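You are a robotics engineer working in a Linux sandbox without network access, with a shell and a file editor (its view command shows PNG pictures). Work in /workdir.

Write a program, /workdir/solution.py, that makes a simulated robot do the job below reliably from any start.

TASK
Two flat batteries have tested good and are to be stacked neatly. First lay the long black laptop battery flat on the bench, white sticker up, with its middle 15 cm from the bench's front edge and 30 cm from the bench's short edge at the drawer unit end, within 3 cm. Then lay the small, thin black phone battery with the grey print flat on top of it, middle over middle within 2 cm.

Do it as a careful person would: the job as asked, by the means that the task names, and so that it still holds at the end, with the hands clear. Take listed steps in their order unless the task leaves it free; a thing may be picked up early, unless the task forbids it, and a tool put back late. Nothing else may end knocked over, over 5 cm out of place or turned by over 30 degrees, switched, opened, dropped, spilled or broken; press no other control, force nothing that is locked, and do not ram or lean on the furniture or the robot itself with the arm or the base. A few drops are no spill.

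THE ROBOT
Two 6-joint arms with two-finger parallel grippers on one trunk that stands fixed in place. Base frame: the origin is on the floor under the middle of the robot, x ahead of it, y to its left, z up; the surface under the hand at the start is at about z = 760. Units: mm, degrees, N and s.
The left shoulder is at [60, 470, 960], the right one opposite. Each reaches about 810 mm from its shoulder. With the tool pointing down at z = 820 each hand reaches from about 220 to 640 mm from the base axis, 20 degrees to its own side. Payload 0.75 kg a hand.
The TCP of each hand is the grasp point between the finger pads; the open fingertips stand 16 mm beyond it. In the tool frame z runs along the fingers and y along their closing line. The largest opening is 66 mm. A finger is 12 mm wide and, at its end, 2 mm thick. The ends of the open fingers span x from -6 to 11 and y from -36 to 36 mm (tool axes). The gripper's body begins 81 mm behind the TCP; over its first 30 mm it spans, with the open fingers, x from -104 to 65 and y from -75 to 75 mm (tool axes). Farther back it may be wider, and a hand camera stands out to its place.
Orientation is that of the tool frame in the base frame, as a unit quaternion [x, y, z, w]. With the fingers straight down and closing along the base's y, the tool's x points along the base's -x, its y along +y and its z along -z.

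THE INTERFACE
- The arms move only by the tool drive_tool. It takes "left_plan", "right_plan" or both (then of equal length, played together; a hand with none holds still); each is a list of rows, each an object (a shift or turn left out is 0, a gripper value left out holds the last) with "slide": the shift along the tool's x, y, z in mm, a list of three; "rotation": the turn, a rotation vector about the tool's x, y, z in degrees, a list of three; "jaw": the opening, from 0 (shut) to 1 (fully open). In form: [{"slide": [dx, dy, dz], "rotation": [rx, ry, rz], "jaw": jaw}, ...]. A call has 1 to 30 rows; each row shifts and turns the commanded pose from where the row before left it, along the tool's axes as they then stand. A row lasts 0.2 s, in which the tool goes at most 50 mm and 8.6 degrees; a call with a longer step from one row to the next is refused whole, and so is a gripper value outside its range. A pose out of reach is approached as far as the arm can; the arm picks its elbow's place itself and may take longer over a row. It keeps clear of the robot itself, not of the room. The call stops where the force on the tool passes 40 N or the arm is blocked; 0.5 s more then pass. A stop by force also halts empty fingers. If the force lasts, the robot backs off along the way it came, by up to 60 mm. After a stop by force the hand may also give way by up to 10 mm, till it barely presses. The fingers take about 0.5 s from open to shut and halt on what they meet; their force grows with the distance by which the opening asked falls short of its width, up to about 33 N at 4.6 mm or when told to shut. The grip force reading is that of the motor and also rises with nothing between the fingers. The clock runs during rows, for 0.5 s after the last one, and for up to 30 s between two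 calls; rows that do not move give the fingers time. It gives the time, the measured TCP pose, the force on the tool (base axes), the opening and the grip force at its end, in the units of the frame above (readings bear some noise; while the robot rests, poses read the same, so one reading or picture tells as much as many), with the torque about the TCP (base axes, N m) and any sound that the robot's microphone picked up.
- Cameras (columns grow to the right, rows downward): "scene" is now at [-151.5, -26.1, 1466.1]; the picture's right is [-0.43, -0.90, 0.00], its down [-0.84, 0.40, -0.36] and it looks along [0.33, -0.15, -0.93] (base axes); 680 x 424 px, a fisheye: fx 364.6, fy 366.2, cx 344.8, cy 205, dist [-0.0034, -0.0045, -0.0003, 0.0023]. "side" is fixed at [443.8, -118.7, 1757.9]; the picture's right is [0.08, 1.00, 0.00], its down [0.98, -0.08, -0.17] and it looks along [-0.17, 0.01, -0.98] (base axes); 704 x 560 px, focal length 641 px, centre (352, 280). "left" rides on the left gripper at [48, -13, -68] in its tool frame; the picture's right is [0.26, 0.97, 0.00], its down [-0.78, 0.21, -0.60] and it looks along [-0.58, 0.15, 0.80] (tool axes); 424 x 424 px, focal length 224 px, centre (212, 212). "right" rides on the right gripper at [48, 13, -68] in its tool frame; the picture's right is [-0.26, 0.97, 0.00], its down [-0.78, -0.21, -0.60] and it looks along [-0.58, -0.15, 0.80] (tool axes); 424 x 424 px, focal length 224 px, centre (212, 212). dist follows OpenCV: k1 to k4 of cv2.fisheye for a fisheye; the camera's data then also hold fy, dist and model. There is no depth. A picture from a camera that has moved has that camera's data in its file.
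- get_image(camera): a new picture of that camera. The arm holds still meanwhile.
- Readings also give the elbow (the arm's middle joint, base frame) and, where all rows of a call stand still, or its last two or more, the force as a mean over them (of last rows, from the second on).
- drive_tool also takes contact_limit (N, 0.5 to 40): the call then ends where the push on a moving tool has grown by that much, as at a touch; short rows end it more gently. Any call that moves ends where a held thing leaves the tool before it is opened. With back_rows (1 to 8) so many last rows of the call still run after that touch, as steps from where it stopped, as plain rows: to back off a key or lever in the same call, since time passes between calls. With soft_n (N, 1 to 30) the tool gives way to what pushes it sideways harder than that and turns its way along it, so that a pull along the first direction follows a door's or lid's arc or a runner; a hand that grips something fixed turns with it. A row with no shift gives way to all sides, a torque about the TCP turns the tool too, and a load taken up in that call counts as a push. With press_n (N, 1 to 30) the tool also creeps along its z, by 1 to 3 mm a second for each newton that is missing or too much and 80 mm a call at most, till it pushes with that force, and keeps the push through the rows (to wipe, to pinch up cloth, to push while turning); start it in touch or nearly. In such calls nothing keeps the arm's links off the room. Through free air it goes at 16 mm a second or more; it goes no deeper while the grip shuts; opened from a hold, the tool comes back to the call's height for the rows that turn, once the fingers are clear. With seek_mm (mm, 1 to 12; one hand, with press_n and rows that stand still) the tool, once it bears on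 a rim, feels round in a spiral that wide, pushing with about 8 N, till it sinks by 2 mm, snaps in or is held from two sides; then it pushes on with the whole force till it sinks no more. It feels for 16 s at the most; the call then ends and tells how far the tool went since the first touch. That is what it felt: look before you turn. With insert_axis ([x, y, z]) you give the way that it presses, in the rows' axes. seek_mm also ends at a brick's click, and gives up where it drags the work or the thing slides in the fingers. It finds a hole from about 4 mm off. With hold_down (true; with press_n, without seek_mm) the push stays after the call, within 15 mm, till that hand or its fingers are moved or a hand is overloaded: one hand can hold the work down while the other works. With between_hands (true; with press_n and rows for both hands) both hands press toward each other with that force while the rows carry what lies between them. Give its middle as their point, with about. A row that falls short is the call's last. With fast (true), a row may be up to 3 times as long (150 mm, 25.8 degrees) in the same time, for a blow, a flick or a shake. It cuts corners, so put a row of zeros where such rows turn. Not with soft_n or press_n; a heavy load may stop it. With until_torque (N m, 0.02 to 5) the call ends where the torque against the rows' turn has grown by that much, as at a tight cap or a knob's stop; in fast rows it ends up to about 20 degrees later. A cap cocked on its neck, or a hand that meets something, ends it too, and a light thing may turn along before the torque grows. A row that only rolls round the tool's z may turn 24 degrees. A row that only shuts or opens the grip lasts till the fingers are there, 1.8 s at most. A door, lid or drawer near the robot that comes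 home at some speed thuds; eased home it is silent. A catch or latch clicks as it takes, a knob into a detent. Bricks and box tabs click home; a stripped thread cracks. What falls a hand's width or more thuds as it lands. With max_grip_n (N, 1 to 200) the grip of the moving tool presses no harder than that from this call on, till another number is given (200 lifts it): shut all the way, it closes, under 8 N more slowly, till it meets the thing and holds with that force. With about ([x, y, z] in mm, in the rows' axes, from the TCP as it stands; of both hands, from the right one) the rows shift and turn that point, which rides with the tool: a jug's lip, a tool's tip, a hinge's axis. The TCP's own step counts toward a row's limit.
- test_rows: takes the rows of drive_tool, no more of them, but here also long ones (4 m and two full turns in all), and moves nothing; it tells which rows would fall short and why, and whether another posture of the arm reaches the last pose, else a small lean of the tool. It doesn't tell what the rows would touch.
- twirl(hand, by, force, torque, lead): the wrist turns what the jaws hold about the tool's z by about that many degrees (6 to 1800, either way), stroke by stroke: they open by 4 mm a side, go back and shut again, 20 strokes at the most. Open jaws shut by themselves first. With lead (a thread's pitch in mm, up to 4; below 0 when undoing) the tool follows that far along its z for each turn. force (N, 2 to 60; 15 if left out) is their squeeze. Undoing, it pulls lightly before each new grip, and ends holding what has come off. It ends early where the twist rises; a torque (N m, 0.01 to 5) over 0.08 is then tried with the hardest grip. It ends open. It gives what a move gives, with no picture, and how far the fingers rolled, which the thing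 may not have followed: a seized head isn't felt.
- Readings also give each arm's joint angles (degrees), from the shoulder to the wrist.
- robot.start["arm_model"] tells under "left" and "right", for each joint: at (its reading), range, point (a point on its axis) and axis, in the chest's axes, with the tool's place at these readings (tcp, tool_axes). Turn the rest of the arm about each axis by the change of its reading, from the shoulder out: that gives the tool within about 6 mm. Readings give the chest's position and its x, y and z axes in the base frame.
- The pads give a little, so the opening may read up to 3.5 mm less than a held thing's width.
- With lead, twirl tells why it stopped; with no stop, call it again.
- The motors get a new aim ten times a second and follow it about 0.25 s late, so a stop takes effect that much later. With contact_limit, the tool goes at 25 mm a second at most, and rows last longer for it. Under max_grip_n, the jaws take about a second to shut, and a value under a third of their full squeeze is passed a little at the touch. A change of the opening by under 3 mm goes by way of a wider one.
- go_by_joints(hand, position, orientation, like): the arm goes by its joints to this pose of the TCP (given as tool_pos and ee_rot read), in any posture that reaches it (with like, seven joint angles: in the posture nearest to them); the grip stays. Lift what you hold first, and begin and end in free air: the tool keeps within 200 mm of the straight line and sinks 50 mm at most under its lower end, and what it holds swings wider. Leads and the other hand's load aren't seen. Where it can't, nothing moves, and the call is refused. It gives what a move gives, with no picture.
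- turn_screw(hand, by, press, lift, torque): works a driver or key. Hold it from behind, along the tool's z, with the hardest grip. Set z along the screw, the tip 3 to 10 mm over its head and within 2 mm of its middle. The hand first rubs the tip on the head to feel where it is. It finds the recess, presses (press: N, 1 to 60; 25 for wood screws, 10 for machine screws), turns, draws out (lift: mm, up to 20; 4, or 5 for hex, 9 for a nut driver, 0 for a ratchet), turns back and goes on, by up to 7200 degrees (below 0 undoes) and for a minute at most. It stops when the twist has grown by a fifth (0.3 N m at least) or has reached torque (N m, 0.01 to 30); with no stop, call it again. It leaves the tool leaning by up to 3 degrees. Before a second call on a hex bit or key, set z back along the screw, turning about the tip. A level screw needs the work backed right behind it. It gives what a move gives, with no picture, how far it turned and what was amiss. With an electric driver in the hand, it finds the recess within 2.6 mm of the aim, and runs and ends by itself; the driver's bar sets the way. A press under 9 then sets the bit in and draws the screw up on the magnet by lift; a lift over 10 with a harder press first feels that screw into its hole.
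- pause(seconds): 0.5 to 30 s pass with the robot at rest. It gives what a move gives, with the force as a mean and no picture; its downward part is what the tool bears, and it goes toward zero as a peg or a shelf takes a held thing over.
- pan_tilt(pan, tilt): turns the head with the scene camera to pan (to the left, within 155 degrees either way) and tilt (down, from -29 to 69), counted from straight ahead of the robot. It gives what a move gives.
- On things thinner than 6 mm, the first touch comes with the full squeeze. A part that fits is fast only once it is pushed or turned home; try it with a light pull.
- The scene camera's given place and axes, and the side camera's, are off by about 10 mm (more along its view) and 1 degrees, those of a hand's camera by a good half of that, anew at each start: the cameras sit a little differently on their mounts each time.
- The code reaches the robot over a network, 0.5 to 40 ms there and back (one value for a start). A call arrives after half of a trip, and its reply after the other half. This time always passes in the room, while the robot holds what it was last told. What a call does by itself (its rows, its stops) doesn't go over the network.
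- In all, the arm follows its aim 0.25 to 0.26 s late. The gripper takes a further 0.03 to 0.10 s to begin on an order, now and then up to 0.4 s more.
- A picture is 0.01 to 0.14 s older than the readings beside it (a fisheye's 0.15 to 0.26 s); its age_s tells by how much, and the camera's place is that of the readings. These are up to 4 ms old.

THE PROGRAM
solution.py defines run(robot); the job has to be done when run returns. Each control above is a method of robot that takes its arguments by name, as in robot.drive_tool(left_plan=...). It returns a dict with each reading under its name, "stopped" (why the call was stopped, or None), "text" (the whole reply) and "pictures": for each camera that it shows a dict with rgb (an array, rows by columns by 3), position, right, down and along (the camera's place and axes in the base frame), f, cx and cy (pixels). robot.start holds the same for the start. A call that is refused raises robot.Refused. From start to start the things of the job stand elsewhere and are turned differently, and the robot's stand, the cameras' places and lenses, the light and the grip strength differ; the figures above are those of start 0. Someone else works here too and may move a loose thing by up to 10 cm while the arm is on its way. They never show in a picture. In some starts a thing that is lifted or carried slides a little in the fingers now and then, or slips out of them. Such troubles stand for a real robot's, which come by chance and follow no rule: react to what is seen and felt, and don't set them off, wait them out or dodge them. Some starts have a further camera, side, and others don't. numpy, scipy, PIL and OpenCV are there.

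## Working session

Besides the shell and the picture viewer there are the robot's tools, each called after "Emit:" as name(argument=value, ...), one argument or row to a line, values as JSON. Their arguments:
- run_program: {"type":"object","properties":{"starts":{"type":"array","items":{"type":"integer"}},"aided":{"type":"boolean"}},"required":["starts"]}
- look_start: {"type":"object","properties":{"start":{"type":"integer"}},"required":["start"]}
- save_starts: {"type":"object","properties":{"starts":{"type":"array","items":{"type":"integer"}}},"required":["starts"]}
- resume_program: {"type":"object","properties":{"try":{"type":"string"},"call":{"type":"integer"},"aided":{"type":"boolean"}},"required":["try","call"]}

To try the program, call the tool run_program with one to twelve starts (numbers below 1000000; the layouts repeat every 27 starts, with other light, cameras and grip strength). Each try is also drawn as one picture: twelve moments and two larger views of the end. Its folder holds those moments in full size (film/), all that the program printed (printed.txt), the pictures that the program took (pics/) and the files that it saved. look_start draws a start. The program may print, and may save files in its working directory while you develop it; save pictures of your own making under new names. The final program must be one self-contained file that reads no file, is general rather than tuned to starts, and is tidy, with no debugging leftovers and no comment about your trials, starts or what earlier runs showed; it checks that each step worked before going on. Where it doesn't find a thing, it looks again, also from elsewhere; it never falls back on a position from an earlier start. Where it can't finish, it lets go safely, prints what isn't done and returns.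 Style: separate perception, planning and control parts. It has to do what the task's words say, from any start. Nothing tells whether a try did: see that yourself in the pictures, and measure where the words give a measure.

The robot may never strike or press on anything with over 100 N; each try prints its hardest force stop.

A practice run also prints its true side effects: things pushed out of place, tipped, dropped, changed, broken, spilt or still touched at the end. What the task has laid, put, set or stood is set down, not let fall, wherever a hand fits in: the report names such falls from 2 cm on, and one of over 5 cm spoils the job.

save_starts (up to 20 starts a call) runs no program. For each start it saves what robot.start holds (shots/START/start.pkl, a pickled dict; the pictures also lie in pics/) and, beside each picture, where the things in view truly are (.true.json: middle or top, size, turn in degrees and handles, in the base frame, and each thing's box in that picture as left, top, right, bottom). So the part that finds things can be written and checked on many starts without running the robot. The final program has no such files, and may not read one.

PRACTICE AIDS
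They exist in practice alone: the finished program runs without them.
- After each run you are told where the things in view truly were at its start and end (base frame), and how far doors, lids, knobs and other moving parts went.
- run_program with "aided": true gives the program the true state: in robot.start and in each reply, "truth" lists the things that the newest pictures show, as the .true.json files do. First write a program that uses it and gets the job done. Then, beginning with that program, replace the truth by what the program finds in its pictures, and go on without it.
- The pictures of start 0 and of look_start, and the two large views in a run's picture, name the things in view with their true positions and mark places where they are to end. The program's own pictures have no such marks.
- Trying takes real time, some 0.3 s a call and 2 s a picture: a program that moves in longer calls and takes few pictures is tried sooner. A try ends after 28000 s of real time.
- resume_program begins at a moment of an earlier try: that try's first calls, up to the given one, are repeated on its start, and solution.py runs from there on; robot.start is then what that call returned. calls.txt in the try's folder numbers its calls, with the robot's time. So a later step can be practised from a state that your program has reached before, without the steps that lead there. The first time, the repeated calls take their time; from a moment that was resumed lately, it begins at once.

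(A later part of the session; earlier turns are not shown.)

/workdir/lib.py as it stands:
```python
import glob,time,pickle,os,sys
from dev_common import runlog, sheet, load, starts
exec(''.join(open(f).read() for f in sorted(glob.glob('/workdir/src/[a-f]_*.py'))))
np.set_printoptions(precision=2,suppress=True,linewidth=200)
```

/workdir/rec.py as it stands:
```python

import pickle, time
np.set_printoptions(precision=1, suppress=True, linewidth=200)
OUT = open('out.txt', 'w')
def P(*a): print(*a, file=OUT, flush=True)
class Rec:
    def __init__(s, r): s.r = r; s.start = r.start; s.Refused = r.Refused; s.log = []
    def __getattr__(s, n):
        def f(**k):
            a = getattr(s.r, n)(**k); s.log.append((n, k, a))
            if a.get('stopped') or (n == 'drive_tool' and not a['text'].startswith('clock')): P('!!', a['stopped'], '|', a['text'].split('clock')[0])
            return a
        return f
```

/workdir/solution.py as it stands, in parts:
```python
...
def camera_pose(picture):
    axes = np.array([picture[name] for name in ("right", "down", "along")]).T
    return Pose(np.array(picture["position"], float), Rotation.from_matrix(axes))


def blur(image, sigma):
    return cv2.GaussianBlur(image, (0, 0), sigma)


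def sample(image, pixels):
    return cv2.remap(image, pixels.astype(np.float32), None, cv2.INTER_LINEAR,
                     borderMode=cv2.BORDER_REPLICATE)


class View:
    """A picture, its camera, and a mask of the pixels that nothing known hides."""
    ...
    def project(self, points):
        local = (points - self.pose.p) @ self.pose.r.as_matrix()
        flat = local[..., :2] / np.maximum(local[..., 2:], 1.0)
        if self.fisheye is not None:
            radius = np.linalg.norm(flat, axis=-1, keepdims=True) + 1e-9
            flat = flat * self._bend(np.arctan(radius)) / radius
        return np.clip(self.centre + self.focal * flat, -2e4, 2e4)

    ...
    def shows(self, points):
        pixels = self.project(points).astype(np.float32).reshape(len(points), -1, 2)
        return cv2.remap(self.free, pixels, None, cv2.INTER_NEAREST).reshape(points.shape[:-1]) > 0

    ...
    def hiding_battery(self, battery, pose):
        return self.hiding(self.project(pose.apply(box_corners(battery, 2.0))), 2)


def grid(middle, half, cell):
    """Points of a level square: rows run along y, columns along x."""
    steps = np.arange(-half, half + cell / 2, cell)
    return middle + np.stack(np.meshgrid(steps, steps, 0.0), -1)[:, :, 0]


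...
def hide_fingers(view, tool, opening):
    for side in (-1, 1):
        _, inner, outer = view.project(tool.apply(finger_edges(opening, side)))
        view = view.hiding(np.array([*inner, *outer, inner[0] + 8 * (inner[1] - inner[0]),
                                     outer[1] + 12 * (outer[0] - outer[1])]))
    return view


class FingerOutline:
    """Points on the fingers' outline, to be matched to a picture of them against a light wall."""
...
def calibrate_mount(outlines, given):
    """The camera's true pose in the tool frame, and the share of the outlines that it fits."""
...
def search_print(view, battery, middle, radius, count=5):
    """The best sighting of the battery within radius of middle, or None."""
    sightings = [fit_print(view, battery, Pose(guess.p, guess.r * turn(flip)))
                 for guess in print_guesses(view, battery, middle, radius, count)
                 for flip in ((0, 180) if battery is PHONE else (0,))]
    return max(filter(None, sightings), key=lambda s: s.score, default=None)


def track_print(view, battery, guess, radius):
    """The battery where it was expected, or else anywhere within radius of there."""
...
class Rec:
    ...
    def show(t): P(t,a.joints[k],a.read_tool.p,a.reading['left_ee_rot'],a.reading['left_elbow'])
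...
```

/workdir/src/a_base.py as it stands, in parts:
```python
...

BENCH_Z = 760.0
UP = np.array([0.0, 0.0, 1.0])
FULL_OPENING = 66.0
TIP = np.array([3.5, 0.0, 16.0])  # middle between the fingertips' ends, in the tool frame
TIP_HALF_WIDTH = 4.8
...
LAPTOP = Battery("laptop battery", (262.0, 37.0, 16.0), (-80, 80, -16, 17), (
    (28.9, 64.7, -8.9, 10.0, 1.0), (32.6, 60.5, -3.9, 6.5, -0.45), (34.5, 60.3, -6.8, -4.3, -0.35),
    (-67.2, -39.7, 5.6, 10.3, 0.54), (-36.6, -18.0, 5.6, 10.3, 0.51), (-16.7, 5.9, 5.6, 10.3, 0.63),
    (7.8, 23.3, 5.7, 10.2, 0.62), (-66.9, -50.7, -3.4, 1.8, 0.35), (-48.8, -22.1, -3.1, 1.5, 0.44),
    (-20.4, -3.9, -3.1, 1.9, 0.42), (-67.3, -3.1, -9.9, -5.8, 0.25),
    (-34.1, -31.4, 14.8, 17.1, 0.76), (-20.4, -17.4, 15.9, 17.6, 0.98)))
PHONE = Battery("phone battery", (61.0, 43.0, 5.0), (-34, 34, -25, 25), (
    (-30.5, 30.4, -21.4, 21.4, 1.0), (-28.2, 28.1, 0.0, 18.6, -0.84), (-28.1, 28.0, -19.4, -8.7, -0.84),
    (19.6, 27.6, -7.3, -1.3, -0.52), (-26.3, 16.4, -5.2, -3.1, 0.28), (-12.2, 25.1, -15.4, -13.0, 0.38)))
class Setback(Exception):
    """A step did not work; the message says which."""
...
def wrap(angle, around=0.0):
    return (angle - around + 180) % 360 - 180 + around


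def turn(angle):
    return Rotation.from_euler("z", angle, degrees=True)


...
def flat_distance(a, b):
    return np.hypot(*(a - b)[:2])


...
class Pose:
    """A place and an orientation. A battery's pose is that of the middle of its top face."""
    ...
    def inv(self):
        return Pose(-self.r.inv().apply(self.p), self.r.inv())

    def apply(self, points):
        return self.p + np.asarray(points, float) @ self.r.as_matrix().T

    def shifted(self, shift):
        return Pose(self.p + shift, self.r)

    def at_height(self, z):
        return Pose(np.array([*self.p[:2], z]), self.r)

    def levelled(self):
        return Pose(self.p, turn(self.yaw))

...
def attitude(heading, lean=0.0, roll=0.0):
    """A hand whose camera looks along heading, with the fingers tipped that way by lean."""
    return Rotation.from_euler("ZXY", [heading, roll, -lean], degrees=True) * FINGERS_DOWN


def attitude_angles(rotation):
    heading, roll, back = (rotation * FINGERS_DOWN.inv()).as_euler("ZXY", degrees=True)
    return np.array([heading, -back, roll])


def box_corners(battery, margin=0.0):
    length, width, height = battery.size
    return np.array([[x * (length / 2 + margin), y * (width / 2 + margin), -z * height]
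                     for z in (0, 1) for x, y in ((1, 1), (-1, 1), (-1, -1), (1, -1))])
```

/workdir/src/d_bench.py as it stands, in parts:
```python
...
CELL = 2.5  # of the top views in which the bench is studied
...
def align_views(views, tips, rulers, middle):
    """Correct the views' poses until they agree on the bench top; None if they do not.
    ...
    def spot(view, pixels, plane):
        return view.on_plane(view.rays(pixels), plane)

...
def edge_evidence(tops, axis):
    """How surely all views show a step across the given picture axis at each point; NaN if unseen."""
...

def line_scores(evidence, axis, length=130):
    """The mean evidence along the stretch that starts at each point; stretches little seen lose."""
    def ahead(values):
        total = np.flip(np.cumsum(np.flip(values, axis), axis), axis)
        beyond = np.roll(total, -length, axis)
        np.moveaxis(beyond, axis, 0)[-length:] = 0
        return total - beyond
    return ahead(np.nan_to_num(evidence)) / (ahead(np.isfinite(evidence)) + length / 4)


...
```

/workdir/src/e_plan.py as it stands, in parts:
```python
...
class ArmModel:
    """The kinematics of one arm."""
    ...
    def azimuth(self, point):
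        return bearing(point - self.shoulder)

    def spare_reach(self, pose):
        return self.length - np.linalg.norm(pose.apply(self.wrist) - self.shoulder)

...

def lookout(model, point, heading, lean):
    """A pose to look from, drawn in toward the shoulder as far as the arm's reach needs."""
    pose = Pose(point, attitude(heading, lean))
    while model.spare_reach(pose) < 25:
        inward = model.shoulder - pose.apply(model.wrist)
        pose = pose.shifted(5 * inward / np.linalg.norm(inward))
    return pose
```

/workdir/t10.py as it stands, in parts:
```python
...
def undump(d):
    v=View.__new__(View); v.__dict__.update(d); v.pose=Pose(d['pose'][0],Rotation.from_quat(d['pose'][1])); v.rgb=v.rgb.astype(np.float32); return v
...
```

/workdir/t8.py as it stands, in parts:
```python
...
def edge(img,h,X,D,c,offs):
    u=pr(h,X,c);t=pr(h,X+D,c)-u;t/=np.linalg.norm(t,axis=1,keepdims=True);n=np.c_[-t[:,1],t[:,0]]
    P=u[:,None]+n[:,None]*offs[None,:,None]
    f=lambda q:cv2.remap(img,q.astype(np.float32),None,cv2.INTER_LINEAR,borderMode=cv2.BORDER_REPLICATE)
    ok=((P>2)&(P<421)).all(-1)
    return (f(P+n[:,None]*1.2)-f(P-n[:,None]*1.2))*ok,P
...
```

View /workdir/viz/a.png

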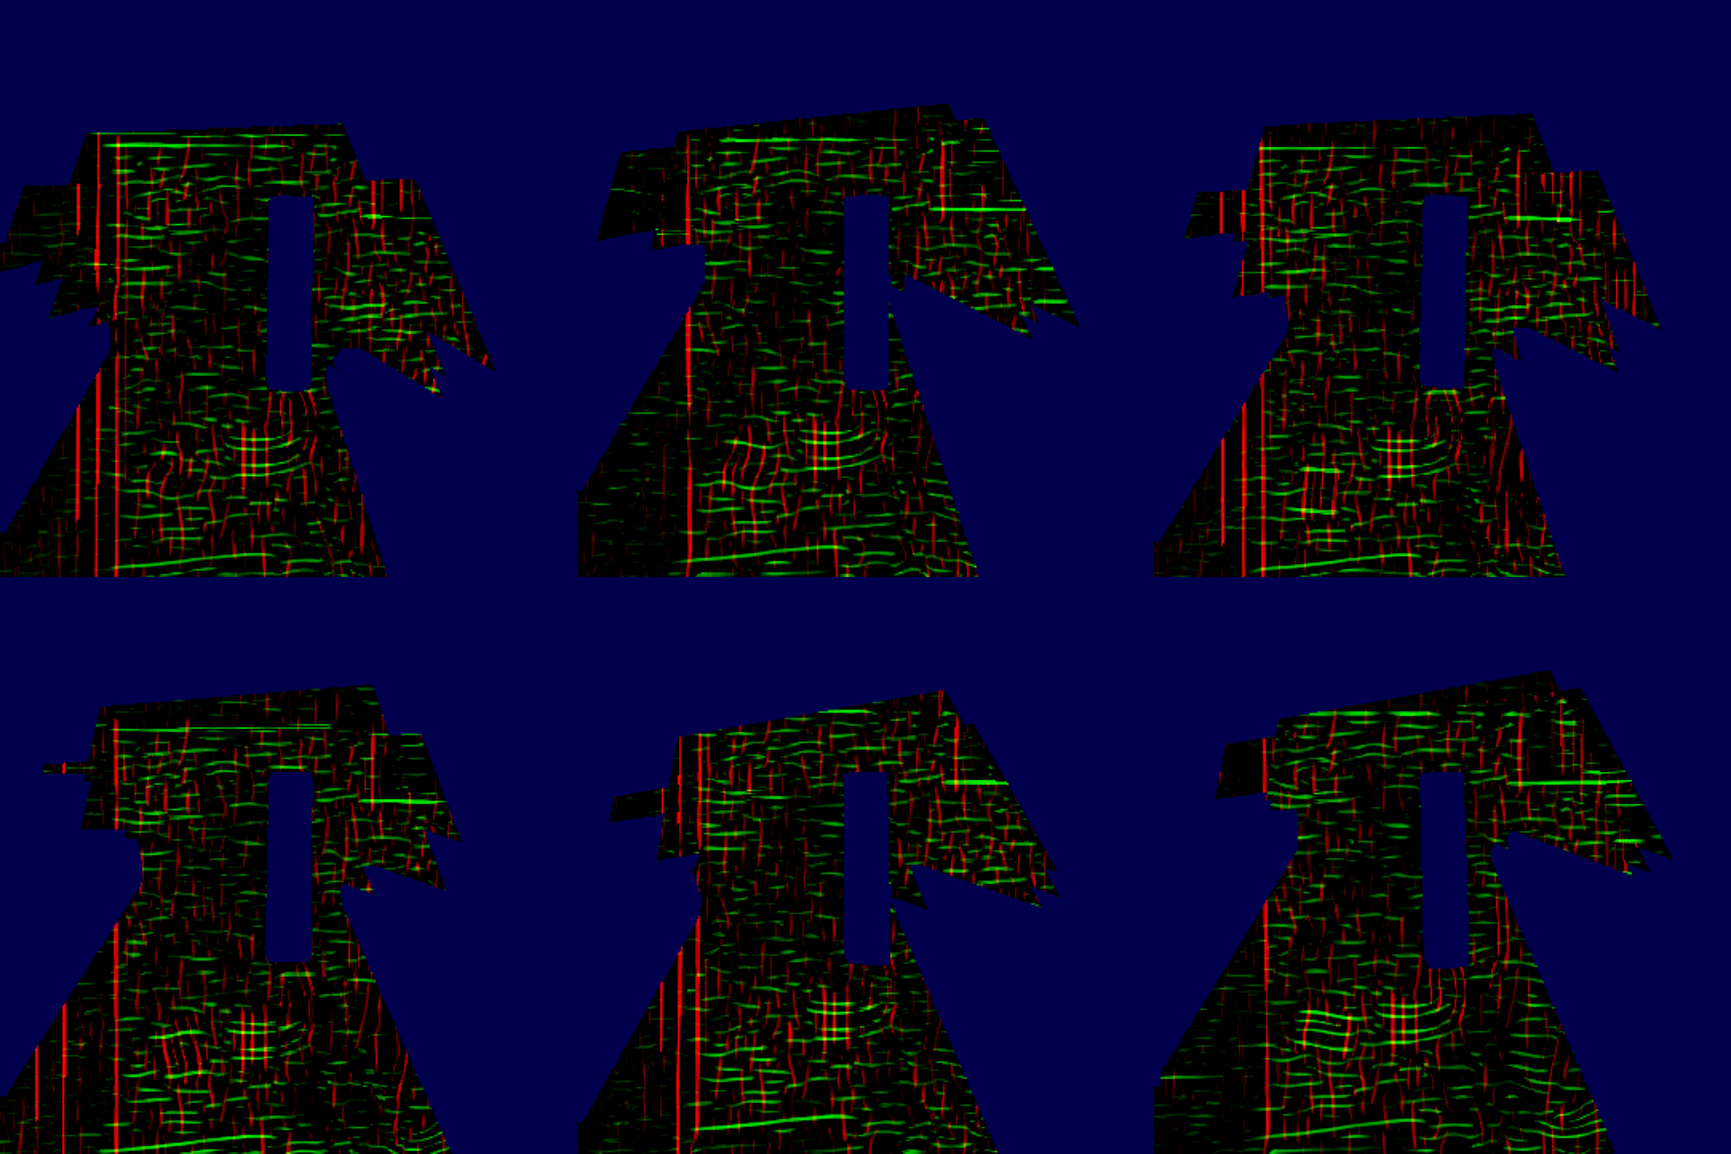

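```bash
cd /workdir; python - <<'E'
s=open('src/d_bench.py').read()
a=s.index("def line_scores")
s=s[:a]+'''def line_scores(evidence, axis, length):
    """The mean evidence along the stretch that starts at each point; stretches little seen lose."""
    def ahead(values):
        kernel = np.ones((length, 1) if axis == 0 else (1, length))
        return cv2.filter2D(values.astype(np.float32), -1, kernel, anchor=(0, 0), borderType=cv2.BORDER_CONSTANT)
    return ahead(np.nan_to_num(evidence)) / (ahead(np.isfinite(evidence)) + length / 4)


def find_corner(views, inside):
    """The corner at the right end of the bench's front edge, given a point on the bench; or None.

    The pose's x leads in from the front edge and its y in from the short edge. Of several lines
    the innermost is taken, since the robot's own deck may run alongside the bench.
    """
    images = [np.log(blur(view.rgb, 0.6) + 12) for view in views]

    def scores(yaw, cell):
        square = grid(np.zeros(3), 450, cell)
        points = Pose(inside, turn(yaw)).apply(square)
        tops = [(sample(image, view.project(points)), view.shows(points)) for view, image in zip(views, images)]
        front, short = (line_scores(edge_evidence(tops, 1 - axis), axis, int(325 / cell)) for axis in (0, 1))
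        return front * short * (square[..., :2] < -30).all(-1), np.minimum(front, short), points

    rough = max(np.arange(-74, 45, 2.0), key=lambda yaw: scores(yaw, 2 * CELL)[0].max())
    yaw = max(rough + np.arange(-2, 2.1, 0.5), key=lambda yaw: scores(yaw, CELL)[0].max())
    score, weaker, points = scores(yaw, CELL)
    corners = (score == cv2.dilate(score, np.ones((7, 7)))) & (score > 0.62 * score.max()) & (weaker > 0.27)
    if not corners.any():
        return None
    return Pose(min(points[corners], key=lambda point: flat_distance(point, inside)), turn(yaw))


# ---- The whole scene ----

def sight_batteries(view, guesses, radius):
    """The batteries' poses in one view; the phone battery comes first, as it may lie on the other."""
    poses = {}
    for battery in (PHONE, LAPTOP):
        sighting = track_print(view, battery, guesses[battery], radius) if battery in guesses else None
        if sighting:
            poses[battery] = sighting.pose
            view = view.hiding_battery(battery, sighting.pose)
    return poses


def triangulate(sightings):
    """One level pose from (camera place, pose) pairs; None unless two of them agree."""
    groups = [[s for s in sightings if flat_distance(s[1].p, other.p) < 15] for _, other in sightings]
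    group = max(groups, key=len, default=[])
    if len(group) < 2:
        return None
    rays = [(pose.p - camera) / np.linalg.norm(pose.p - camera) for camera, pose in group]
    weights = [np.eye(3) - 0.98 * np.outer(ray, ray) for ray in rays]
    point = np.linalg.solve(sum(weights), sum(w @ pose.p for w, (_, pose) in zip(weights, group)))
    return Pose(point, turn(np.median([wrap(pose.yaw, group[0][1].yaw) for _, pose in group])))


def measure_scene(views, tips, guesses):
    """The bench's corner and the batteries' poses from views of one hand, as far as they show."""
    sighted = [sight_batteries(view, guesses, 140) for view in views]
    ends = [[LAPTOP.window[0], 0, 0], [LAPTOP.window[1], 0, 0]]
    rulers = {i: views[i].project(seen[LAPTOP].apply(ends)) for i, seen in enumerate(sighted) if LAPTOP in seen}
    aligned = align_views(views, tips, rulers, np.r_[np.mean(tips, axis=0)[:2], BENCH_Z])
    if aligned is None:
        return None, {}
    poses = {}
    for battery in (LAPTOP, PHONE):
        pose = triangulate([(new.pose.p, new.pose * old.pose.inv() * seen[battery])
                            for old, new, seen in zip(views, aligned, sighted) if battery in seen])
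        if pose:
            poses[battery] = pose
    if LAPTOP not in poses:
        return None, poses
    bare = [view.hiding_battery(LAPTOP, poses[LAPTOP]) for view in aligned]
    return find_corner(bare, poses[LAPTOP].at_height(BENCH_Z).p), poses


'''
open('src/d_bench.py','w').write(s)

s=open('src/e_plan.py').read()
a=s.index("def lookout")
s=s[:a]+'''# ---- Where to look from ----

def rest_pose(model, heading=0.0, lean=70.0):
    """High up and clear of the bench, with the hand's camera facing the wall."""
    return Pose(model.shoulder + turn(heading).apply([490, 0, 300]), attitude(heading, lean))


def lookout(model, point, heading, lean):
    """A pose to look from, drawn in toward the shoulder as far as the arm's reach needs."""
    pose = Pose(point, attitude(heading, lean))
    while model.spare_reach(pose) < 25:
        inward = model.shoulder - pose.apply(model.wrist)
        pose = pose.shifted(5 * inward / np.linalg.norm(inward))
    return pose


def survey_lookouts(model, laptop, attempt):
    """Four views along the laptop battery from the robot's side of it, other ones at each attempt."""
    heading = model.azimuth(laptop.p) + 35
    heading += wrap(2 * (laptop.yaw - heading)) / 2
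    back, aside, swing = [(0, 0, 0), (60, 40, 0), (20, 70, -30), (100, -30, 25)][attempt % 4]
    return [lookout(model, laptop.at_height(BENCH_Z + 270).p + turn(heading).apply([x - back, y + aside, 0]),
                    heading + 10 + swing, lean)
            for x, y, lean in ((-125, 60, -22), (-125, 160, -22), (-45, 150, -18), (-45, 60, -18))]


def sweep_lookouts(model):
    """Views that together cover what an arm can reach on the bench."""
    inward = -np.sign(model.shoulder[1])
    return [lookout(model, np.r_[model.shoulder[:2], BENCH_Z + 230] + turn(angle).apply([470, 0, 0]), angle, 0)
            for angle in inward * np.array([10, 30, 50])]


# ---- Where the batteries go ----

def gap_between(first, first_pose, second, second_pose):
    """The clear distance between two batteries seen from above; below zero if they overlap."""
    outlines = [pose.apply(box_corners(battery)) for battery, pose in ((first, first_pose), (second, second_pose))]
    ways = [turn(pose.yaw + angle).apply([1, 0, 0]) for pose in (first_pose, second_pose)
            for angle in (0, 90, 180, 270)]
    return max((outlines[0] @ way).min() - (outlines[1] @ way).max() for way in ways)


def laptop_target(bench):
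    return Pose(bench.apply([*LAPTOP_PLACE, LAPTOP.size[2]]), bench.r * turn(90))


def laptop_place(bench, phone):
    """The target, edged away from the phone battery if that lies close; None if it is in the way."""
    target = laptop_target(bench)
    away = (target.p - phone.p) * [1, 1, 0]
    for shift, gap in ((0, 20), (4, 20), (8, 5)):
        place = target.shifted(shift * away / (np.linalg.norm(away) + 1e-6))
        if gap_between(LAPTOP, place, PHONE, phone) > gap:
            return place
    return None


def aside_place(bench, laptop, phone):
    """A spot for the phone battery between the front edge and the laptop battery's place."""
    spots = [Pose(bench.apply([70, y, PHONE.size[2]]), bench.r * turn(90)) for y in range(100, 501, 100)]
    return min(spots, key=lambda spot: (gap_between(PHONE, spot, LAPTOP, laptop) < 20,
                                        flat_distance(spot.p, phone.p)))


def on_top_of(laptop):
    return laptop.levelled().shifted(PHONE.size[2] * UP)


# ---- How they are gripped ----

HAND_BULK = np.array([[70, -35, -75], [70, 35, -75], [62, -75, -127], [62, 75, -127],
                      [-108, -75, -97], [-108, 75, -97]])  # camera and body, from the tips
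DECK_FRONT, DECK_TOP = 170.0, 820.0  # of the robot's own trunk
CLUTTER_HEIGHT = 45.0


@dataclass(frozen=True)
class Grip:
    side: str
    heading: float  # of the hand, from the battery's length
    lean: float
    twist: float    # of the battery when laid down, from its place's own yaw

    def width(self, battery):
        return battery.size[0 if self.heading % 180 else 1]

    def opening(self, battery):
        return min(self.width(battery) + 22, FULL_OPENING)

    def hand(self, battery, pose):
        """The fingertips round the battery's middle, their lowest corners level with its underside."""
        rise = TIP_HALF_WIDTH * abs(np.sin(np.radians(self.lean))) - battery.size[2]
        return Pose(pose.p + rise * UP, attitude(pose.yaw + self.heading, self.lean))

    def laid(self, place):
        return Pose(place.p, place.r * turn(self.twist))


def posture_cost(model, hand, bench):
    """How awkward a pose near the bench is: for reach, for the wrist, and for the hand's bulk."""
    spare = model.spare_reach(hand)
    wrist_turn = abs(wrap(attitude_angles(hand.r)[0] - model.azimuth(hand.p)))
    bulk = hand.apply(HAND_BULK)
    if spare < 10 or wrist_turn > 140 or ((bulk[:, 0] < DECK_FRONT + 15) & (bulk[:, 2] < DECK_TOP + 20)).any():
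        return np.inf
    # The bench is clear from its corner up to the batteries; beyond them other things may stand.
    on_bench = bench.inv().apply(bulk)
    beyond = (on_bench[:, :2] > np.maximum(bench.inv().apply(hand.p)[:2], LAPTOP_PLACE) + 35).any(1)
    beyond &= (on_bench[:, :2] > 0).all(1)
    return (max(0, 50 - spare) ** 2 / 100 + max(0, wrist_turn - 100) ** 2 / 200
            + (beyond * np.maximum(CLUTTER_HEIGHT - on_bench[:, 2], 0)).max() / 2)


def fingers_blocked(hand, opening, laptop):
    """Whether an open finger would come down on the laptop battery's side."""
    tips = hand.apply([[x, y * (opening / 2 + d), 0] for x in (-8, 8) for y in (-1, 1) for d in (0, 10)])
    tips = laptop.inv().apply(tips)
    return ((abs(tips[:, :2]) < np.array(LAPTOP.size[:2]) / 2 + 2).all(1) & (tips[:, 2] < -6)).any()


def choose_grip(models, battery, poses, place, bench, failures):
    """The easiest grip with which one hand can both pick the battery up and lay it at place."""
    def cost(grip):
        pick, lay = grip.hand(battery, poses[battery]), grip.hand(battery, grip.laid(place))
        total = sum(posture_cost(models[grip.side], hand, bench) for hand in (pick, lay))
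        total += (grip.lean - 12) ** 2 / 100 + 4 * failures.count((battery, grip.side, grip.width(battery)))
        total += abs(wrap(poses[battery].yaw - place.yaw - grip.twist)) / (180 if battery is PHONE else 10)
        total += 8 * (grip.opening(battery) - grip.width(battery) < 10) + 2 * bool(grip.twist % 180)
        if battery is PHONE:
            total += 30 * fingers_blocked(pick, grip.opening(battery), poses[LAPTOP])
        return total

    ways = (0, 90, 180, 270) if battery is PHONE else (0, 180)
    best = min(itertools.starmap(Grip, itertools.product(models, ways, range(0, 39, 2), ways)), key=cost)
    if np.isinf(cost(best)):
        raise Setback(f"no hand reaches both the {battery.name} and its place")
    return best


'''
open('src/e_plan.py','w').write(s)
s=open('src/a_base.py').read()
s=s.replace("BENCH_Z = 760.0\n","LAPTOP_PLACE = (150.0, 300.0)  # from the bench's front edge and from its short edge\nBENCH_Z = 760.0\n")
open('src/a_base.py','w').write(s)
E
cat > src/f_arm.py <<'E'
# ======================================== Control =========================================

class Arm:
    """One arm, moved by feedback on its readings. Its poses are those of the fingertips.

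    The hand truly stands some degrees off its readings. skew is the rotation from the read
    attitude to the true one, as last seen from a battery that lies level.
    """
    SLACK = np.array([0.1, 0.8, 0.0, 0.35, 0.0, 0.15, 0.0])  # how far friction holds each joint back

    def __init__(self, robot, side):
        self.robot, self.side = robot, side
        self.reading = robot.start
        self.model = ArmModel(robot.start, side)
        self.skew = Rotation.identity()
        self.lag = np.zeros(7)
        self.mount = self.read_tool.inv() * camera_pose(robot.start["pictures"][side])

    @property
    def read_tool(self):
        return Pose(np.array(self.reading[self.side + "_tool_pos"], float),
                    Rotation.from_quat(self.reading[self.side + "_ee_rot"]))

    @property
    def pose(self):
        tool = self.read_tool
        return Pose(tool.apply(TIP), self.skew * tool.r)

    @property
    def joints(self):
        return np.array(self.reading[self.side + "_joint angles"], float)

    @property
    def opening(self):
        return self.reading[self.side + "_width"]

    def look(self):
        picture = self.robot.get_image(camera=self.side)["pictures"][self.side]
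        tool = self.pose.shifted(-self.pose.r.apply(TIP))
        return hide_fingers(View(picture, tool * self.mount), tool, self.opening)

    def level_by(self, seen):
        """Take a battery just seen as level; returns its pose under the corrected attitude."""
        in_hand = self.pose.inv() * seen
        skew = (seen.levelled().r * seen.r.inv() * self.skew).as_rotvec(degrees=True)
        self.skew = Rotation.from_rotvec(skew / max(1, np.linalg.norm(skew) / 12), degrees=True)
        return self.pose * in_hand

    def _drive(self, rows):
        """Play rows; returns whether they all ran."""
        for first in range(0, len(rows), 30):
            self.reading = self.robot.drive_tool(**{self.side + "_plan": rows[first:first + 30]})
            if self.reading["stopped"]:
                return False
        return True

    def set_jaws(self, opening):
        """Open or shut, once more if a stop halted the fingers."""
        rows = [{"jaw": opening / FULL_OPENING}, {}]
        return self._drive(rows) or self._drive(rows)

    def _as_read(self, goal):
        """The goal in terms of the readings, leaning the hand further if it is out of reach."""
        read = Pose(goal.p, self.skew.inv() * goal.r)
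        outward = turn(self.model.azimuth(goal.p)).apply([0, -1, 0])
        for _ in range(10):
            if self.model.spare_reach(read) < 10:
                read = Pose(read.p, Rotation.from_rotvec(outward, degrees=True) * read.r)
        return read

    def move(self, goal, step=10.0):
        """One move from the read pose to goal, with the slack of reversing joints taken up first."""
        tool, before, goal = self.read_tool, self.joints, self._as_read(goal)
        start = Pose(tool.apply(TIP), tool.r)
        jacobian = self.model.jacobian(before, start.p)
        wanted = np.linalg.pinv(jacobian) @ np.r_[goal.p - start.p, (goal.r * start.r.inv()).as_rotvec(True)]
        take_up = (np.sign(wanted) * self.SLACK - self.lag) * (abs(wanted) > 0.25)
        shift, spin = np.split(jacobian @ take_up, 2)
        taken_up = Pose(start.p + shift, Rotation.from_rotvec(spin, degrees=True) * start.r)
        path = [start] + self.model.path(start, goal, step, 7.0)
        rows = [self._row(a, b) for a, b in [(start, taken_up), *zip(path, path[1:])]]
        ran = self._drive(rows + [{}])
        moved = self.joints - before
        self.lag = np.where(abs(moved) > 0.4, np.sign(moved) * self.SLACK,
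                            np.clip(self.lag + take_up + wanted - moved, -self.SLACK, self.SLACK))
        return ran

    @staticmethod
    def _row(start, end):
        change = start.inv() * end
        return {"slide": (change.apply(-TIP) + TIP).tolist(), "rotation": change.r.as_rotvec(True).tolist()}

    def settle(self, goal, tolerance=2.0, tries=4):
        """Move until the readings are near goal; heights, which the arm holds worst, count half."""
        for _ in range(tries):
            self.move(goal)
            if np.linalg.norm((goal.p - self.pose.p) * [1, 1, 0.5]) < tolerance:
                return

    def travel(self, goal):
        """A long move through free air, which begins and ends well above the bench."""
        safe = BENCH_Z + 130
        if self.pose.p[2] < safe - 20:
            self.move(self.pose.at_height(safe), 20)
        self.skew = Rotation.identity()
        over = goal.at_height(max(goal.p[2], safe))
        if not (self.move(over, 35) or self.move(over, 20)) and np.linalg.norm(over.p - self.pose.p) > 60:
            raise Setback(f"the {self.side} arm was stopped on its way")
        if goal.p[2] < safe:
            self.move(goal, 20)

    def rest(self):
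        if np.linalg.norm(rest_pose(self.model).p - self.pose.p) > 50:
            self.travel(rest_pose(self.model))

    def lower_until_touch(self, goal, overshoot):
        """Sink toward goal in short steps until the hand stalls or is overshoot below it."""
        stalls = 0
        for _ in range(25):
            z = self.pose.p[2]
            if z < goal.p[2] - overshoot or stalls >= (2 if z < goal.p[2] + 7 else 4):
                return
            if not self.move(goal.at_height(z - np.clip((z - goal.p[2]) / 2, 3, 8))):
                return
            stalls = stalls + 1 if z - self.pose.p[2] < 1.0 else 0

    def calibrate(self):
        """Find the camera's mount from the fingers' outline against the wall."""
        for heading, lean in ((0, 70), (-25, 70), (25, 70), (0, 95)):
            self.travel(rest_pose(self.model, heading, lean))
            outlines = []
            for opening in (43.0, FULL_OPENING):
                self.set_jaws(opening)
                outlines.append(FingerOutline(self.look(), self.opening))
            mount, share = calibrate_mount(outlines, self.mount)
            if share > 0.8:
                self.mount = mount
                return
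        print(f"The {self.side} camera's mount could not be checked; its given place is used.")


class Handling:
    """One hand picks one battery up, carries it low over the bench and sets it down."""

    def __init__(self, arm, battery, grip, poses):
        self.arm, self.battery, self.grip = arm, battery, grip
        self.poses = poses  # where the batteries were last known to be; kept up to date
        self.load = None    # the battery's pose in the hand, while it is held

    def observe(self, battery):
        """Look at a battery that lies on the bench, from higher up if it is not where expected."""
        for radius in (50, 160):
            view = self.arm.look()
            if battery is LAPTOP:
                view = view.hiding_battery(PHONE, self.poses[PHONE])
            sighting = track_print(view, battery, self.poses[battery].levelled(), radius)
            if sighting:
                self.poses[battery] = self.arm.level_by(sighting.pose)
                return self.poses[battery]
            self.arm.move(self.arm.pose.at_height(BENCH_Z + 170), 20)
        raise Setback(f"the {battery.name} was not where it had been seen")

    def preview_stack(self):
        """See the laptop battery from the pose in which the phone battery will be laid on it."""
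        def hand(height):
            return self.grip.hand(PHONE, self.grip.laid(on_top_of(self.poses[LAPTOP]))).shifted(height * UP)

        expected = self.poses[LAPTOP]
        self.arm.travel(hand(80))
        self.observe(LAPTOP)
        self.arm.settle(hand(35), 4)
        if flat_distance(self.observe(LAPTOP).p, expected.p) > 35:
            raise Setback("the laptop battery has been moved")
        return on_top_of(self.poses[LAPTOP]), self.arm.skew

    def misalignment(self, goal):
        """How far the hand is off its line of descent; under 1 the fingers will pass the battery."""
        heading, _, roll = attitude_angles(self.arm.pose.r)
        along, across, _ = turn(-heading).apply(self.arm.pose.p - goal.p)
        play = (self.grip.opening(self.battery) - self.grip.width(self.battery)) / 2
        twist = wrap(heading - attitude_angles(goal.r)[0])
        return max(abs(across) / min(0.7 * play, 4), abs(along) / 7, abs(twist) / 4, abs(roll) / 3)

    def approach(self):
        """Bring the fingers down round the battery, looking again before each stage."""
        arm, battery = self.arm, self.battery
        planned = before = self.poses[battery]
        stages = [70, 38, battery.size[2] + 10]
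        arm.travel(self.grip.hand(battery, planned).shifted(100 * UP))
        for _ in range(18):
            pose = self.observe(battery)
            if flat_distance(pose.p, planned.p) > 45:
                raise Setback(f"the {battery.name} has been moved")
            goal = self.grip.hand(battery, pose)
            height, off = arm.pose.p[2] - goal.p[2], self.misalignment(goal)
            steady, before = flat_distance(pose.p, before.p) < 3 + height / 10, pose
            if height < (2.0 if battery is PHONE else 7.0) and off < 1.5:
                return goal
            if height < stages[2] + 8 and steady and off < 1:
                if battery is PHONE:
                    arm.lower_until_touch(goal, 2.0)
                else:
                    arm.settle(goal.shifted(3 * UP), 1.5)
                continue
            if height < battery.size[2] + 3:
                arm.settle(arm.pose.at_height(goal.p[2] + stages[2]), 3)
            stage = 0 if off > 12 or height > 85 else 1 if off > 5 or height > 50 else 2
            arm.settle(goal.shifted(stages[stage] * UP), (4, 3, 1.5)[stage])
        raise Setback(f"the fingers did not get round the {battery.name}")

    def holds(self):
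        return abs(self.arm.opening - self.grip.width(self.battery)) < 5

    def check_hold(self):
        if not self.holds():
            self.load = None
            raise Setback(f"the {self.battery.name} slipped out of the fingers")
        self.poses[self.battery] = (self.arm.pose * self.load).levelled()

    def look_at_load(self):
        sighting = track_print(self.arm.look(), self.battery, self.arm.pose * self.load, 25)
        if sighting:
            self.load = self.arm.pose.inv() * sighting.pose

    def pick(self):
        self.arm.set_jaws(self.grip.opening(self.battery))
        self.approach()
        load = self.arm.pose.inv() * self.poses[self.battery]
        self.load = Pose(load.p * [1, 0, 1], load.r)
        self.arm.set_jaws(0)
        if not self.holds():
            raise Setback(f"the fingers did not close on the {self.battery.name}")

    def hand_for(self, pose):
        """Where the hand must be for the battery to have this pose, within the leans it can take."""
        heading, lean, roll = attitude_angles((pose * self.load.inv()).r)
        rotation = attitude(heading, np.clip(lean, -10, 40), np.clip(roll, -8, 8))
        return Pose(pose.p - rotation.apply(self.load.p), rotation)

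    def carry(self, place, skew, clearance):
        """Lift the battery to just above the higher of its two places and take it over to place."""
        arm, start = self.arm, self.poses[self.battery]
        rise = clearance + max(0, place.p[2] - start.p[2])
        arm.settle(arm.pose.shifted(rise * UP), 2.5, 6)
        self.check_hold()
        self.look_at_load()
        arm.skew = skew or arm.skew
        over = place.at_height(start.p[2] + rise)
        for waypoint in arm.model.path(arm.pose, self.hand_for(over), 30, 15):
            arm.settle(waypoint.at_height(self.hand_for(over).p[2]), 4, 3)
            self.check_hold()
        self.look_at_load()
        arm.settle(self.hand_for(over), 2.5)
        self.check_hold()
        arm.lower_until_touch(self.hand_for(place), 12)
        self.check_hold()
        self.load = None
        arm.set_jaws(self.grip.opening(self.battery))

    def let_go(self):
        """Set down whatever is still held, and rise clear with open fingers."""
        arm = self.arm
        if self.load is not None and arm.opening > 10:
            arm.lower_until_touch(arm.pose.at_height(BENCH_Z + 5), 15)
            arm.set_jaws(min(arm.opening + 22, FULL_OPENING))
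        if arm.pose.p[2] < BENCH_Z + 60:
            arm.settle(arm.pose.shifted(45 * UP), 8, 3)
        arm.set_jaws(FULL_OPENING)


E
cat > src/g_job.py <<'E'
# ======================================== The job =========================================

class Job:
    """Measures the scene, does the next thing that is missing, and measures again."""
    ROUNDS = 14

    def __init__(self, robot):
        self.robot = robot
        self.arms = {side: Arm(robot, side) for side in ("left", "right")}
        self.poses = {}
        self.bench = None
        self.lookouts = None
        self.failed_surveys = 0
        self.failed_grips = []

    def rest(self, but=None):
        for arm in self.arms.values():
            if arm is not but:
                arm.rest()

    def search_views(self):
        """Views of the bench within reach, each with the patch it covers: head first, then hands."""
        self.rest()
        for pan, tilt in ((-5, 50), (20, 45), (-30, 45)):
            self.robot.pan_tilt(pan=pan, tilt=tilt)
            self.robot.pause(seconds=0.5)
            yield View(self.robot.get_image(camera="scene")["pictures"]["scene"]), np.array([450, 0, 0]), 380
        for arm in self.arms.values():
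            self.rest(but=arm)
            for pose in sweep_lookouts(arm.model):
                arm.travel(pose)
                yield arm.look(), pose.p + turn(arm.model.azimuth(pose.p)).apply([70, 0, 0]), 260

    def search(self):
        """Look until both batteries have been seen."""
        for view, middle, radius in self.search_views():
            for battery in (PHONE, LAPTOP):
                if battery not in self.poses:
                    sighting = search_print(view, battery, np.r_[middle[:2], BENCH_Z + battery.size[2]], radius)
                    if sighting and sighting.score > 0.85:
                        self.poses[battery] = sighting.pose.levelled()
                if battery in self.poses:
                    view = view.hiding_battery(battery, self.poses[battery])
            if len(self.poses) == 2:
                return
        missing = " and the ".join(b.name for b in (LAPTOP, PHONE) if b not in self.poses)
        raise Setback(f"the {missing} could not be found")

    def survey(self):
        """Measure the bench's corner and both batteries with the right hand's camera."""
        if len(self.poses) < 2:
            self.search()
        arm = self.arms["right"]
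        self.rest(but=arm)
        self.lookouts = self.lookouts or survey_lookouts(arm.model, self.poses[LAPTOP], self.failed_surveys)
        views, tips = [], []
        for pose in self.lookouts:
            arm.travel(pose)
            views.append(arm.look())
            tips.append(arm.pose.p)
        bench, self.poses = measure_scene(views, tips, self.poses)
        if bench is None:
            self.lookouts = None
            self.failed_surveys += 1
            raise Setback("the laptop battery and the bench's edges were not all seen")
        self.bench = bench
        if PHONE not in self.poses:
            self.search()

    def stacked(self):
        return flat_distance(self.poses[PHONE].p, self.poses[LAPTOP].p) < 11

    def laptop_in_place(self):
        miss = flat_distance(self.poses[LAPTOP].p, laptop_target(self.bench).p)
        return miss < (23 if self.stacked() else 16)

    def transfer(self, battery, place, stacking=False):
        models = {side: arm.model for side, arm in self.arms.items()}
        grip = choose_grip(models, battery, self.poses, place, self.bench, self.failed_grips)
        arm, surveyed = self.arms[grip.side], self.poses[battery]
        self.rest(but=arm)
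        handling = Handling(arm, battery, grip, self.poses)
        try:
            place, skew = handling.preview_stack() if stacking else (place, None)
            handling.pick()
            if not stacking:
                # The readings are off by about as much at the place as they were at the pick.
                offset = self.poses[battery].p - surveyed.p
                place = place.shifted(offset if np.linalg.norm(offset) < 20 else offset * UP)
            handling.carry(grip.laid(place), skew, 15)
        except Setback:
            if handling.tried:
                self.failed_grips.append((battery, grip.side, grip.width(battery)))
            raise
        finally:
            handling.let_go()

    def next_step(self):
        """Do the first thing that is missing; returns False if there is none."""
        laptop, phone = self.poses[LAPTOP], self.poses[PHONE]
        if not self.laptop_in_place():
            place = laptop_place(self.bench, phone)
            if place is None or gap_between(LAPTOP, laptop, PHONE, phone) < 0:
                self.transfer(PHONE, aside_place(self.bench, laptop, phone))
            else:
                self.transfer(LAPTOP, place)
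        elif not self.stacked():
            self.transfer(PHONE, on_top_of(laptop), stacking=True)
        else:
            return False
        return True

    def run(self):
        for arm in self.arms.values():
            arm.calibrate()
        for _ in range(self.ROUNDS):
            try:
                self.survey()
                if not self.next_step():
                    x, y, _ = self.bench.inv().apply(self.poses[LAPTOP].p)
                    print(f"Done: the laptop battery lies {x:.0f} mm from the front edge and {y:.0f} mm from the "
                          f"short edge, the phone battery {flat_distance(*(p.p for p in self.poses.values())):.0f} mm off its middle.")
                    break
            except Setback as setback:
                print(f"Setback: {setback}.")
        else:
            print("Not done.")
        self.rest()


def run(robot):
    Job(robot).run()
E
python - <<'E'
s=open('/workdir/src/f_arm.py').read()
s=s.replace("""        self.load = None    # the battery's pose in the hand, while it is held
""","""        self.load = None    # the battery's pose in the hand, while it is held
        self.tried = False  # whether the hand has come down to the battery
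""").replace("""            stage = 0 if""","""            self.tried = self.tried or height < stages[1]
            stage = 0 if""")
open('/workdir/src/f_arm.py','w').write(s)
E
cat > trace.py <<'E'

def fmt(v):
    if isinstance(v, Pose): return f"({v.p} y{v.yaw:.1f} t{v.tilt:.1f})"
    if isinstance(v, Battery): return v.name[:6]
    if isinstance(v, Sighting): return f"{fmt(v.pose)} s{v.score:.2f}"
    if isinstance(v, dict): return '{' + ', '.join(f'{fmt(k)}: {fmt(x)}' for k, x in v.items()) + '}'
    if isinstance(v, (tuple, list)): return '[' + ', '.join(map(fmt, v)) + ']'
    if isinstance(v, Rotation): return str(v.as_rotvec(True))
    if isinstance(v, float): return f'{v:.2f}'
    return str(v)
REC = None
def truth(name):
    for n, k, a in REC.log[::-1]:
        for t in a.get('truth', []) if n == 'get_image' else []:
            if t['name'] == name: return f"T{t['centre']} y{t['yaw']:.0f} t{t.get('tilt')}"
        if n == 'get_image': return ''
def hook(owner, name, show):
    f = owner[name] if isinstance(owner, dict) else getattr(owner, name)
    def g(*a, **k):
        t = time.time(); r = f(*a, **k); s = show(r, *a, **k)
        if s: P(f'#{len(REC.log)} {name}', s, f'[{time.time()-t:.0f}s]' if time.time() - t > 4 else '')
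        return r
    owner.__setitem__(name, g) if isinstance(owner, dict) else setattr(owner, name, g)
def rel(h, b):
    a = h.arm; p = h.poses[b]; hd = attitude_angles(a.pose.r); d = turn(-hd[0]).apply(a.pose.p - p.p)
    return f'tip-top {d} hand {hd - [p.yaw, 0, 0]} skew {fmt(a.skew)}'
G = globals()
hook(G, 'calibrate_mount', lambda r, *a: f'{r[0].p} {r[1]:.2f}')
hook(G, 'measure_scene', lambda r, *a: fmt(r) + (f' uv {r[0].inv().apply(r[1][LAPTOP].p)}' if r[0] else '') + f' {truth(LAPTOP.name)} {truth(PHONE.name)}')
hook(G, 'choose_grip', lambda r, m, b, p, pl, *a: f'{r} spare {m[r.side].spare_reach(r.hand(b, p[b])):.0f} {m[r.side].spare_reach(r.hand(b, r.laid(pl))):.0f} place {fmt(pl)}')
hook(Handling, 'observe', lambda r, h, b: f'{fmt(b)} {fmt(r)} s{LAST[0]:.2f} {rel(h, b)} {truth(b.name)}')
hook(Handling, 'look_at_load', lambda r, h: f'load {h.load.p} {attitude_angles(h.load.inv().r)} s{LAST[0]:.2f} at {fmt(h.arm.pose * h.load)} {truth(h.battery.name)}')
LAST = [0]
hook(G, 'track_print', lambda r, *a: LAST.__setitem__(0, r.score if r else 0))
hook(Arm, 'move', lambda r, a, g, *s: f'   {a.side[0]} at {a.pose.p} err {a.pose.p - g.p} F {a.reading[a.side + "_force"]} w {a.opening}' if a.pose.p[2] < 850 else '')
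hook(Arm, 'set_jaws', lambda r, a, o: f'{a.side[0]} {o} -> {a.opening} at {a.pose.p}' if a.pose.p[2] < 900 else '')
hook(Arm, 'lower_until_touch', lambda r, a, g, o: f'err {a.pose.p - g.p}')
def run(robot):
    global REC, print
    import builtins, traceback
    REC = Rec(robot)
    def print(*a, **k):
        builtins.print(*a, **k)
        if not k: builtins.print('>>', *a, file=OUT, flush=True)
    try: Job(REC).run()
    except Exception: P(traceback.format_exc()); raise
    finally:
        import gzip; pickle.dump((REC.start, REC.log), gzip.open('rec.pkl.gz', 'wb', compresslevel=1))
E
cat > mk.sh <<'E'
cd /workdir; if [ "$1" = final ]; then cat src/[a-g]_*.py > solution.py; else cat src/[a-g]_*.py rec.py trace.py > solution.py; fi; python -c "import ast;ast.parse(open('solution.py').read())"
E
sh mk.sh; cat > t12.py <<'E'
from lib import *
exec(open('t10.py').read().split('ims=[]')[0])
for f in sorted(glob.glob('runs/008*/survey.pkl')):
    d=pickle.load(open(f,'rb')); V=[undump(v) for v in d['views']]; T=d['truth']; tips=[t[0] for t in d['tips']]
    G={b:Pose(np.array(T[b.name]['centre'])+[0,0,b.size[2]/2],turn(T[b.name]['yaw'])) for b in(LAPTOP,PHONE)}
    yaw=T['bench end']['yaw']+90; C=Pose(np.array(T['bench end']['top'])+turn(yaw).apply([-200,-280,0]),turn(yaw))
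    t=time.time(); c,S=measure_scene(V,tips,G)
    print(f,c and (c.p-C.p,c.yaw-C.yaw),c and [c.inv().apply(S[b].p)-C.inv().apply(G[b].p) for b in S],time.time()-t)
for s in range(27):
    st,T=load(s); M={h:ArmModel(st,h) for h in('left','right')}
    if 'bench end' not in T or len([b for b in (LAPTOP,PHONE) if b.name in T])<2: print(s,'-'); continue
    G={b:Pose(np.array(T[b.name]['centre'])+[0,0,b.size[2]/2],turn(T[b.name]['yaw'])) for b in(LAPTOP,PHONE)}
    yaw=T['bench end']['yaw']+90; C=Pose(np.array(T['bench end']['top'])+turn(yaw).apply([-200,-280,0]),turn(yaw))
    out=[]; t=time.time()
    for b in(LAPTOP,PHONE):
        pl=laptop_place(C,G[PHONE]) if b is LAPTOP else on_top_of(G[LAPTOP])
        g=choose_grip(M,b,G,pl,C,[]); m=M[g.side]; h=g.hand(b,G[b])
        out.append(f'{g.side:5} k{g.heading:3} l{g.lean:2} tw{g.twist:3} psi {wrap(attitude_angles(h.r)[0]-m.azimuth(h.p)):4.0f} sp {m.spare_reach(h):3.0f} {m.spare_reach(g.hand(b,g.laid(pl))):3.0f}'); G[b]=g.laid(pl)
    print(f'{s:2}',C.p[:2].round(),' | '.join(out),round(time.time()-t,1))
E
python t12.py
```

```text
runs/008_start0/survey.pkl (array([-1.38,  5.9 ,  0.  ]), np.float64(-1.0)) [array([-1.5 , -1.5 ,  0.83]), array([-0.84, -3.63,  2.31])] 11.321536779403687
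runs/008_start13/survey.pkl (array([ 1.13, -0.1 ,  0.  ]), np.float64(0.0)) [array([-2.4 , -1.54, -1.49]), array([-0.08, -4.24,  1.68])] 6.589089393615723
runs/008_start15/survey.pkl (array([-4.38, -3.56,  0.  ]), np.float64(-1.0)) [array([-0.5 ,  0.  , -1.43]), array([-0.46,  2.06, -2.29])] 7.176525115966797
runs/008_start2/survey.pkl (array([-6.38, -0.59,  0.  ]), np.float64(-0.5)) [array([ 0.  , -1.  , -2.41]), array([ 1.19,  1.63, -2.38])] 7.655446529388428
runs/008_start3/survey.pkl None None 8.777835845947266
runs/008_start7/survey.pkl (array([-7.19, -2.04,  0.  ]), np.float64(1.0000000000000142)) [array([-3.11, -0.4 ,  0.09]), array([-2.75, -2.23,  1.7 ])] 14.208961963653564
 0 [ 200. -420.] right k180 l12 tw180 psi   56 sp 135 182 | right k  0 l22 tw180 psi   54 sp  43 207 0.2
 1 [ 200. -420.] right k180 l12 tw180 psi   58 sp 124 182 | right k180 l14 tw  0 psi  -57 sp  49 187 0.2
 2 [ 250. -370.] right k180 l12 tw180 psi   56 sp  72 111 | right k180 l32 tw  0 psi    9 sp  44 160 0.2
 3 [ 200. -320.] right k180 l12 tw180 psi   46 sp  74 104 | left  k  0 l12 tw  0 psi    2 sp 270  71 0.2
 4 [ 198. -156.] right k180 l16 tw180 psi   14 sp  80  46 | left  k270 l38 tw180 psi   19 sp  47  43 0.2
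 5 [ 200. -420.] right k180 l12 tw180 psi   59 sp 111 182 | right k180 l18 tw  0 psi   -4 sp  52 198 0.2
 6 [ 200. -420.] right k180 l12 tw180 psi   57 sp 131 182 | right k  0 l14 tw180 psi   46 sp  48 187 0.2
 7 [ 198. -156.] right k180 l18 tw180 psi   16 sp  85  49 | left  k  0 l34 tw 90 psi    2 sp  69  32 0.2
 8 [ 198. -156.] right k180 l18 tw180 psi   15 sp 109  49 | left  k  0 l34 tw 90 psi   27 sp  44  32 0.2
 9 [ 198. -156.] right k180 l18 tw180 psi   17 sp  87  49 | left  k180 l34 tw270 psi   18 sp  37  32 0.2
10 [ 200. -420.] right k180 l12 tw180 psi   57 sp 125 184 | right k  0 l20 tw180 psi  -75 sp  34 205 0.2
11 [ 200. -320.] right k180 l12 tw180 psi   50 sp  73 105 | left  k180 l12 tw180 psi  -29 sp 279  71 0.2
12 [ 200. -320.] right k180 l12 tw180 psi   49 sp  79 105 | left  k180 l12 tw180 psi  -89 sp 237  71 0.2
13 [ 198. -156.] right k180 l18 tw180 psi   16 sp  92  49 | left  k 90 l34 tw  0 psi   10 sp  73  32 0.2
14 [ 200. -320.] right k180 l12 tw180 psi   47 sp  75 104 | left  k  0 l12 tw  0 psi  -82 sp 227  71 0.2
15 [ 200. -420.] right k180 l12 tw180 psi   57 sp 125 182 | right k180 l22 tw  0 psi   29 sp  46 208 0.2
16 [ 198. -156.] right k180 l18 tw180 psi   16 sp 101  49 | left  k270 l34 tw180 psi   -3 sp  76  32 0.2
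17 [ 198. -156.] right k180 l18 tw180 psi   16 sp 100  49 | left  k180 l34 tw270 psi   54 sp  18  32 0.2
18 [ 200. -320.] right k180 l12 tw180 psi   46 sp  80 110 | left  k180 l12 tw180 psi  -55 sp 228  64 0.2
19 [ 198. -156.] right k180 l18 tw180 psi   15 sp  95  49 | left  k270 l34 tw180 psi  -30 sp  26  32 0.2
20 [ 198. -156.] right k180 l18 tw180 psi   16 sp 103  49 | left  k180 l34 tw270 psi   33 sp  60  32 0.2
21 [ 198. -156.] right k180 l18 tw180 psi   15 sp  83  49 | left  k  0 l36 tw 90 psi   33 sp  31  38 0.2
22 [ 198. -156.] right k180 l18 tw180 psi   17 sp  78  49 | left  k  0 l34 tw 90 psi   -1 sp  54  32 0.2
23 [ 198. -156.] right k180 l18 tw180 psi   17 sp  83  49 | left  k270 l34 tw180 psi  -18 sp  49  33 0.1
24 [ 200. -420.] right k180 l12 tw180 psi   56 sp 129 182 | right k  0 l22 tw180 psi   29 sp  45 207 0.2
25 [ 198. -156.] right k180 l16 tw180 psi   15 sp  96  46 | left  k 90 l38 tw  0 psi  -34 sp  29  44 0.2
26 [ 198. -156.] right k180 l18 tw180 psi   18 sp  93  49 | left  k 90 l36 tw  0 psi   43 sp  38  39 0.2
```

```bash
cd /workdir; sh mk.sh; wc -l solution.py
```

```text
1244 solution.py
```

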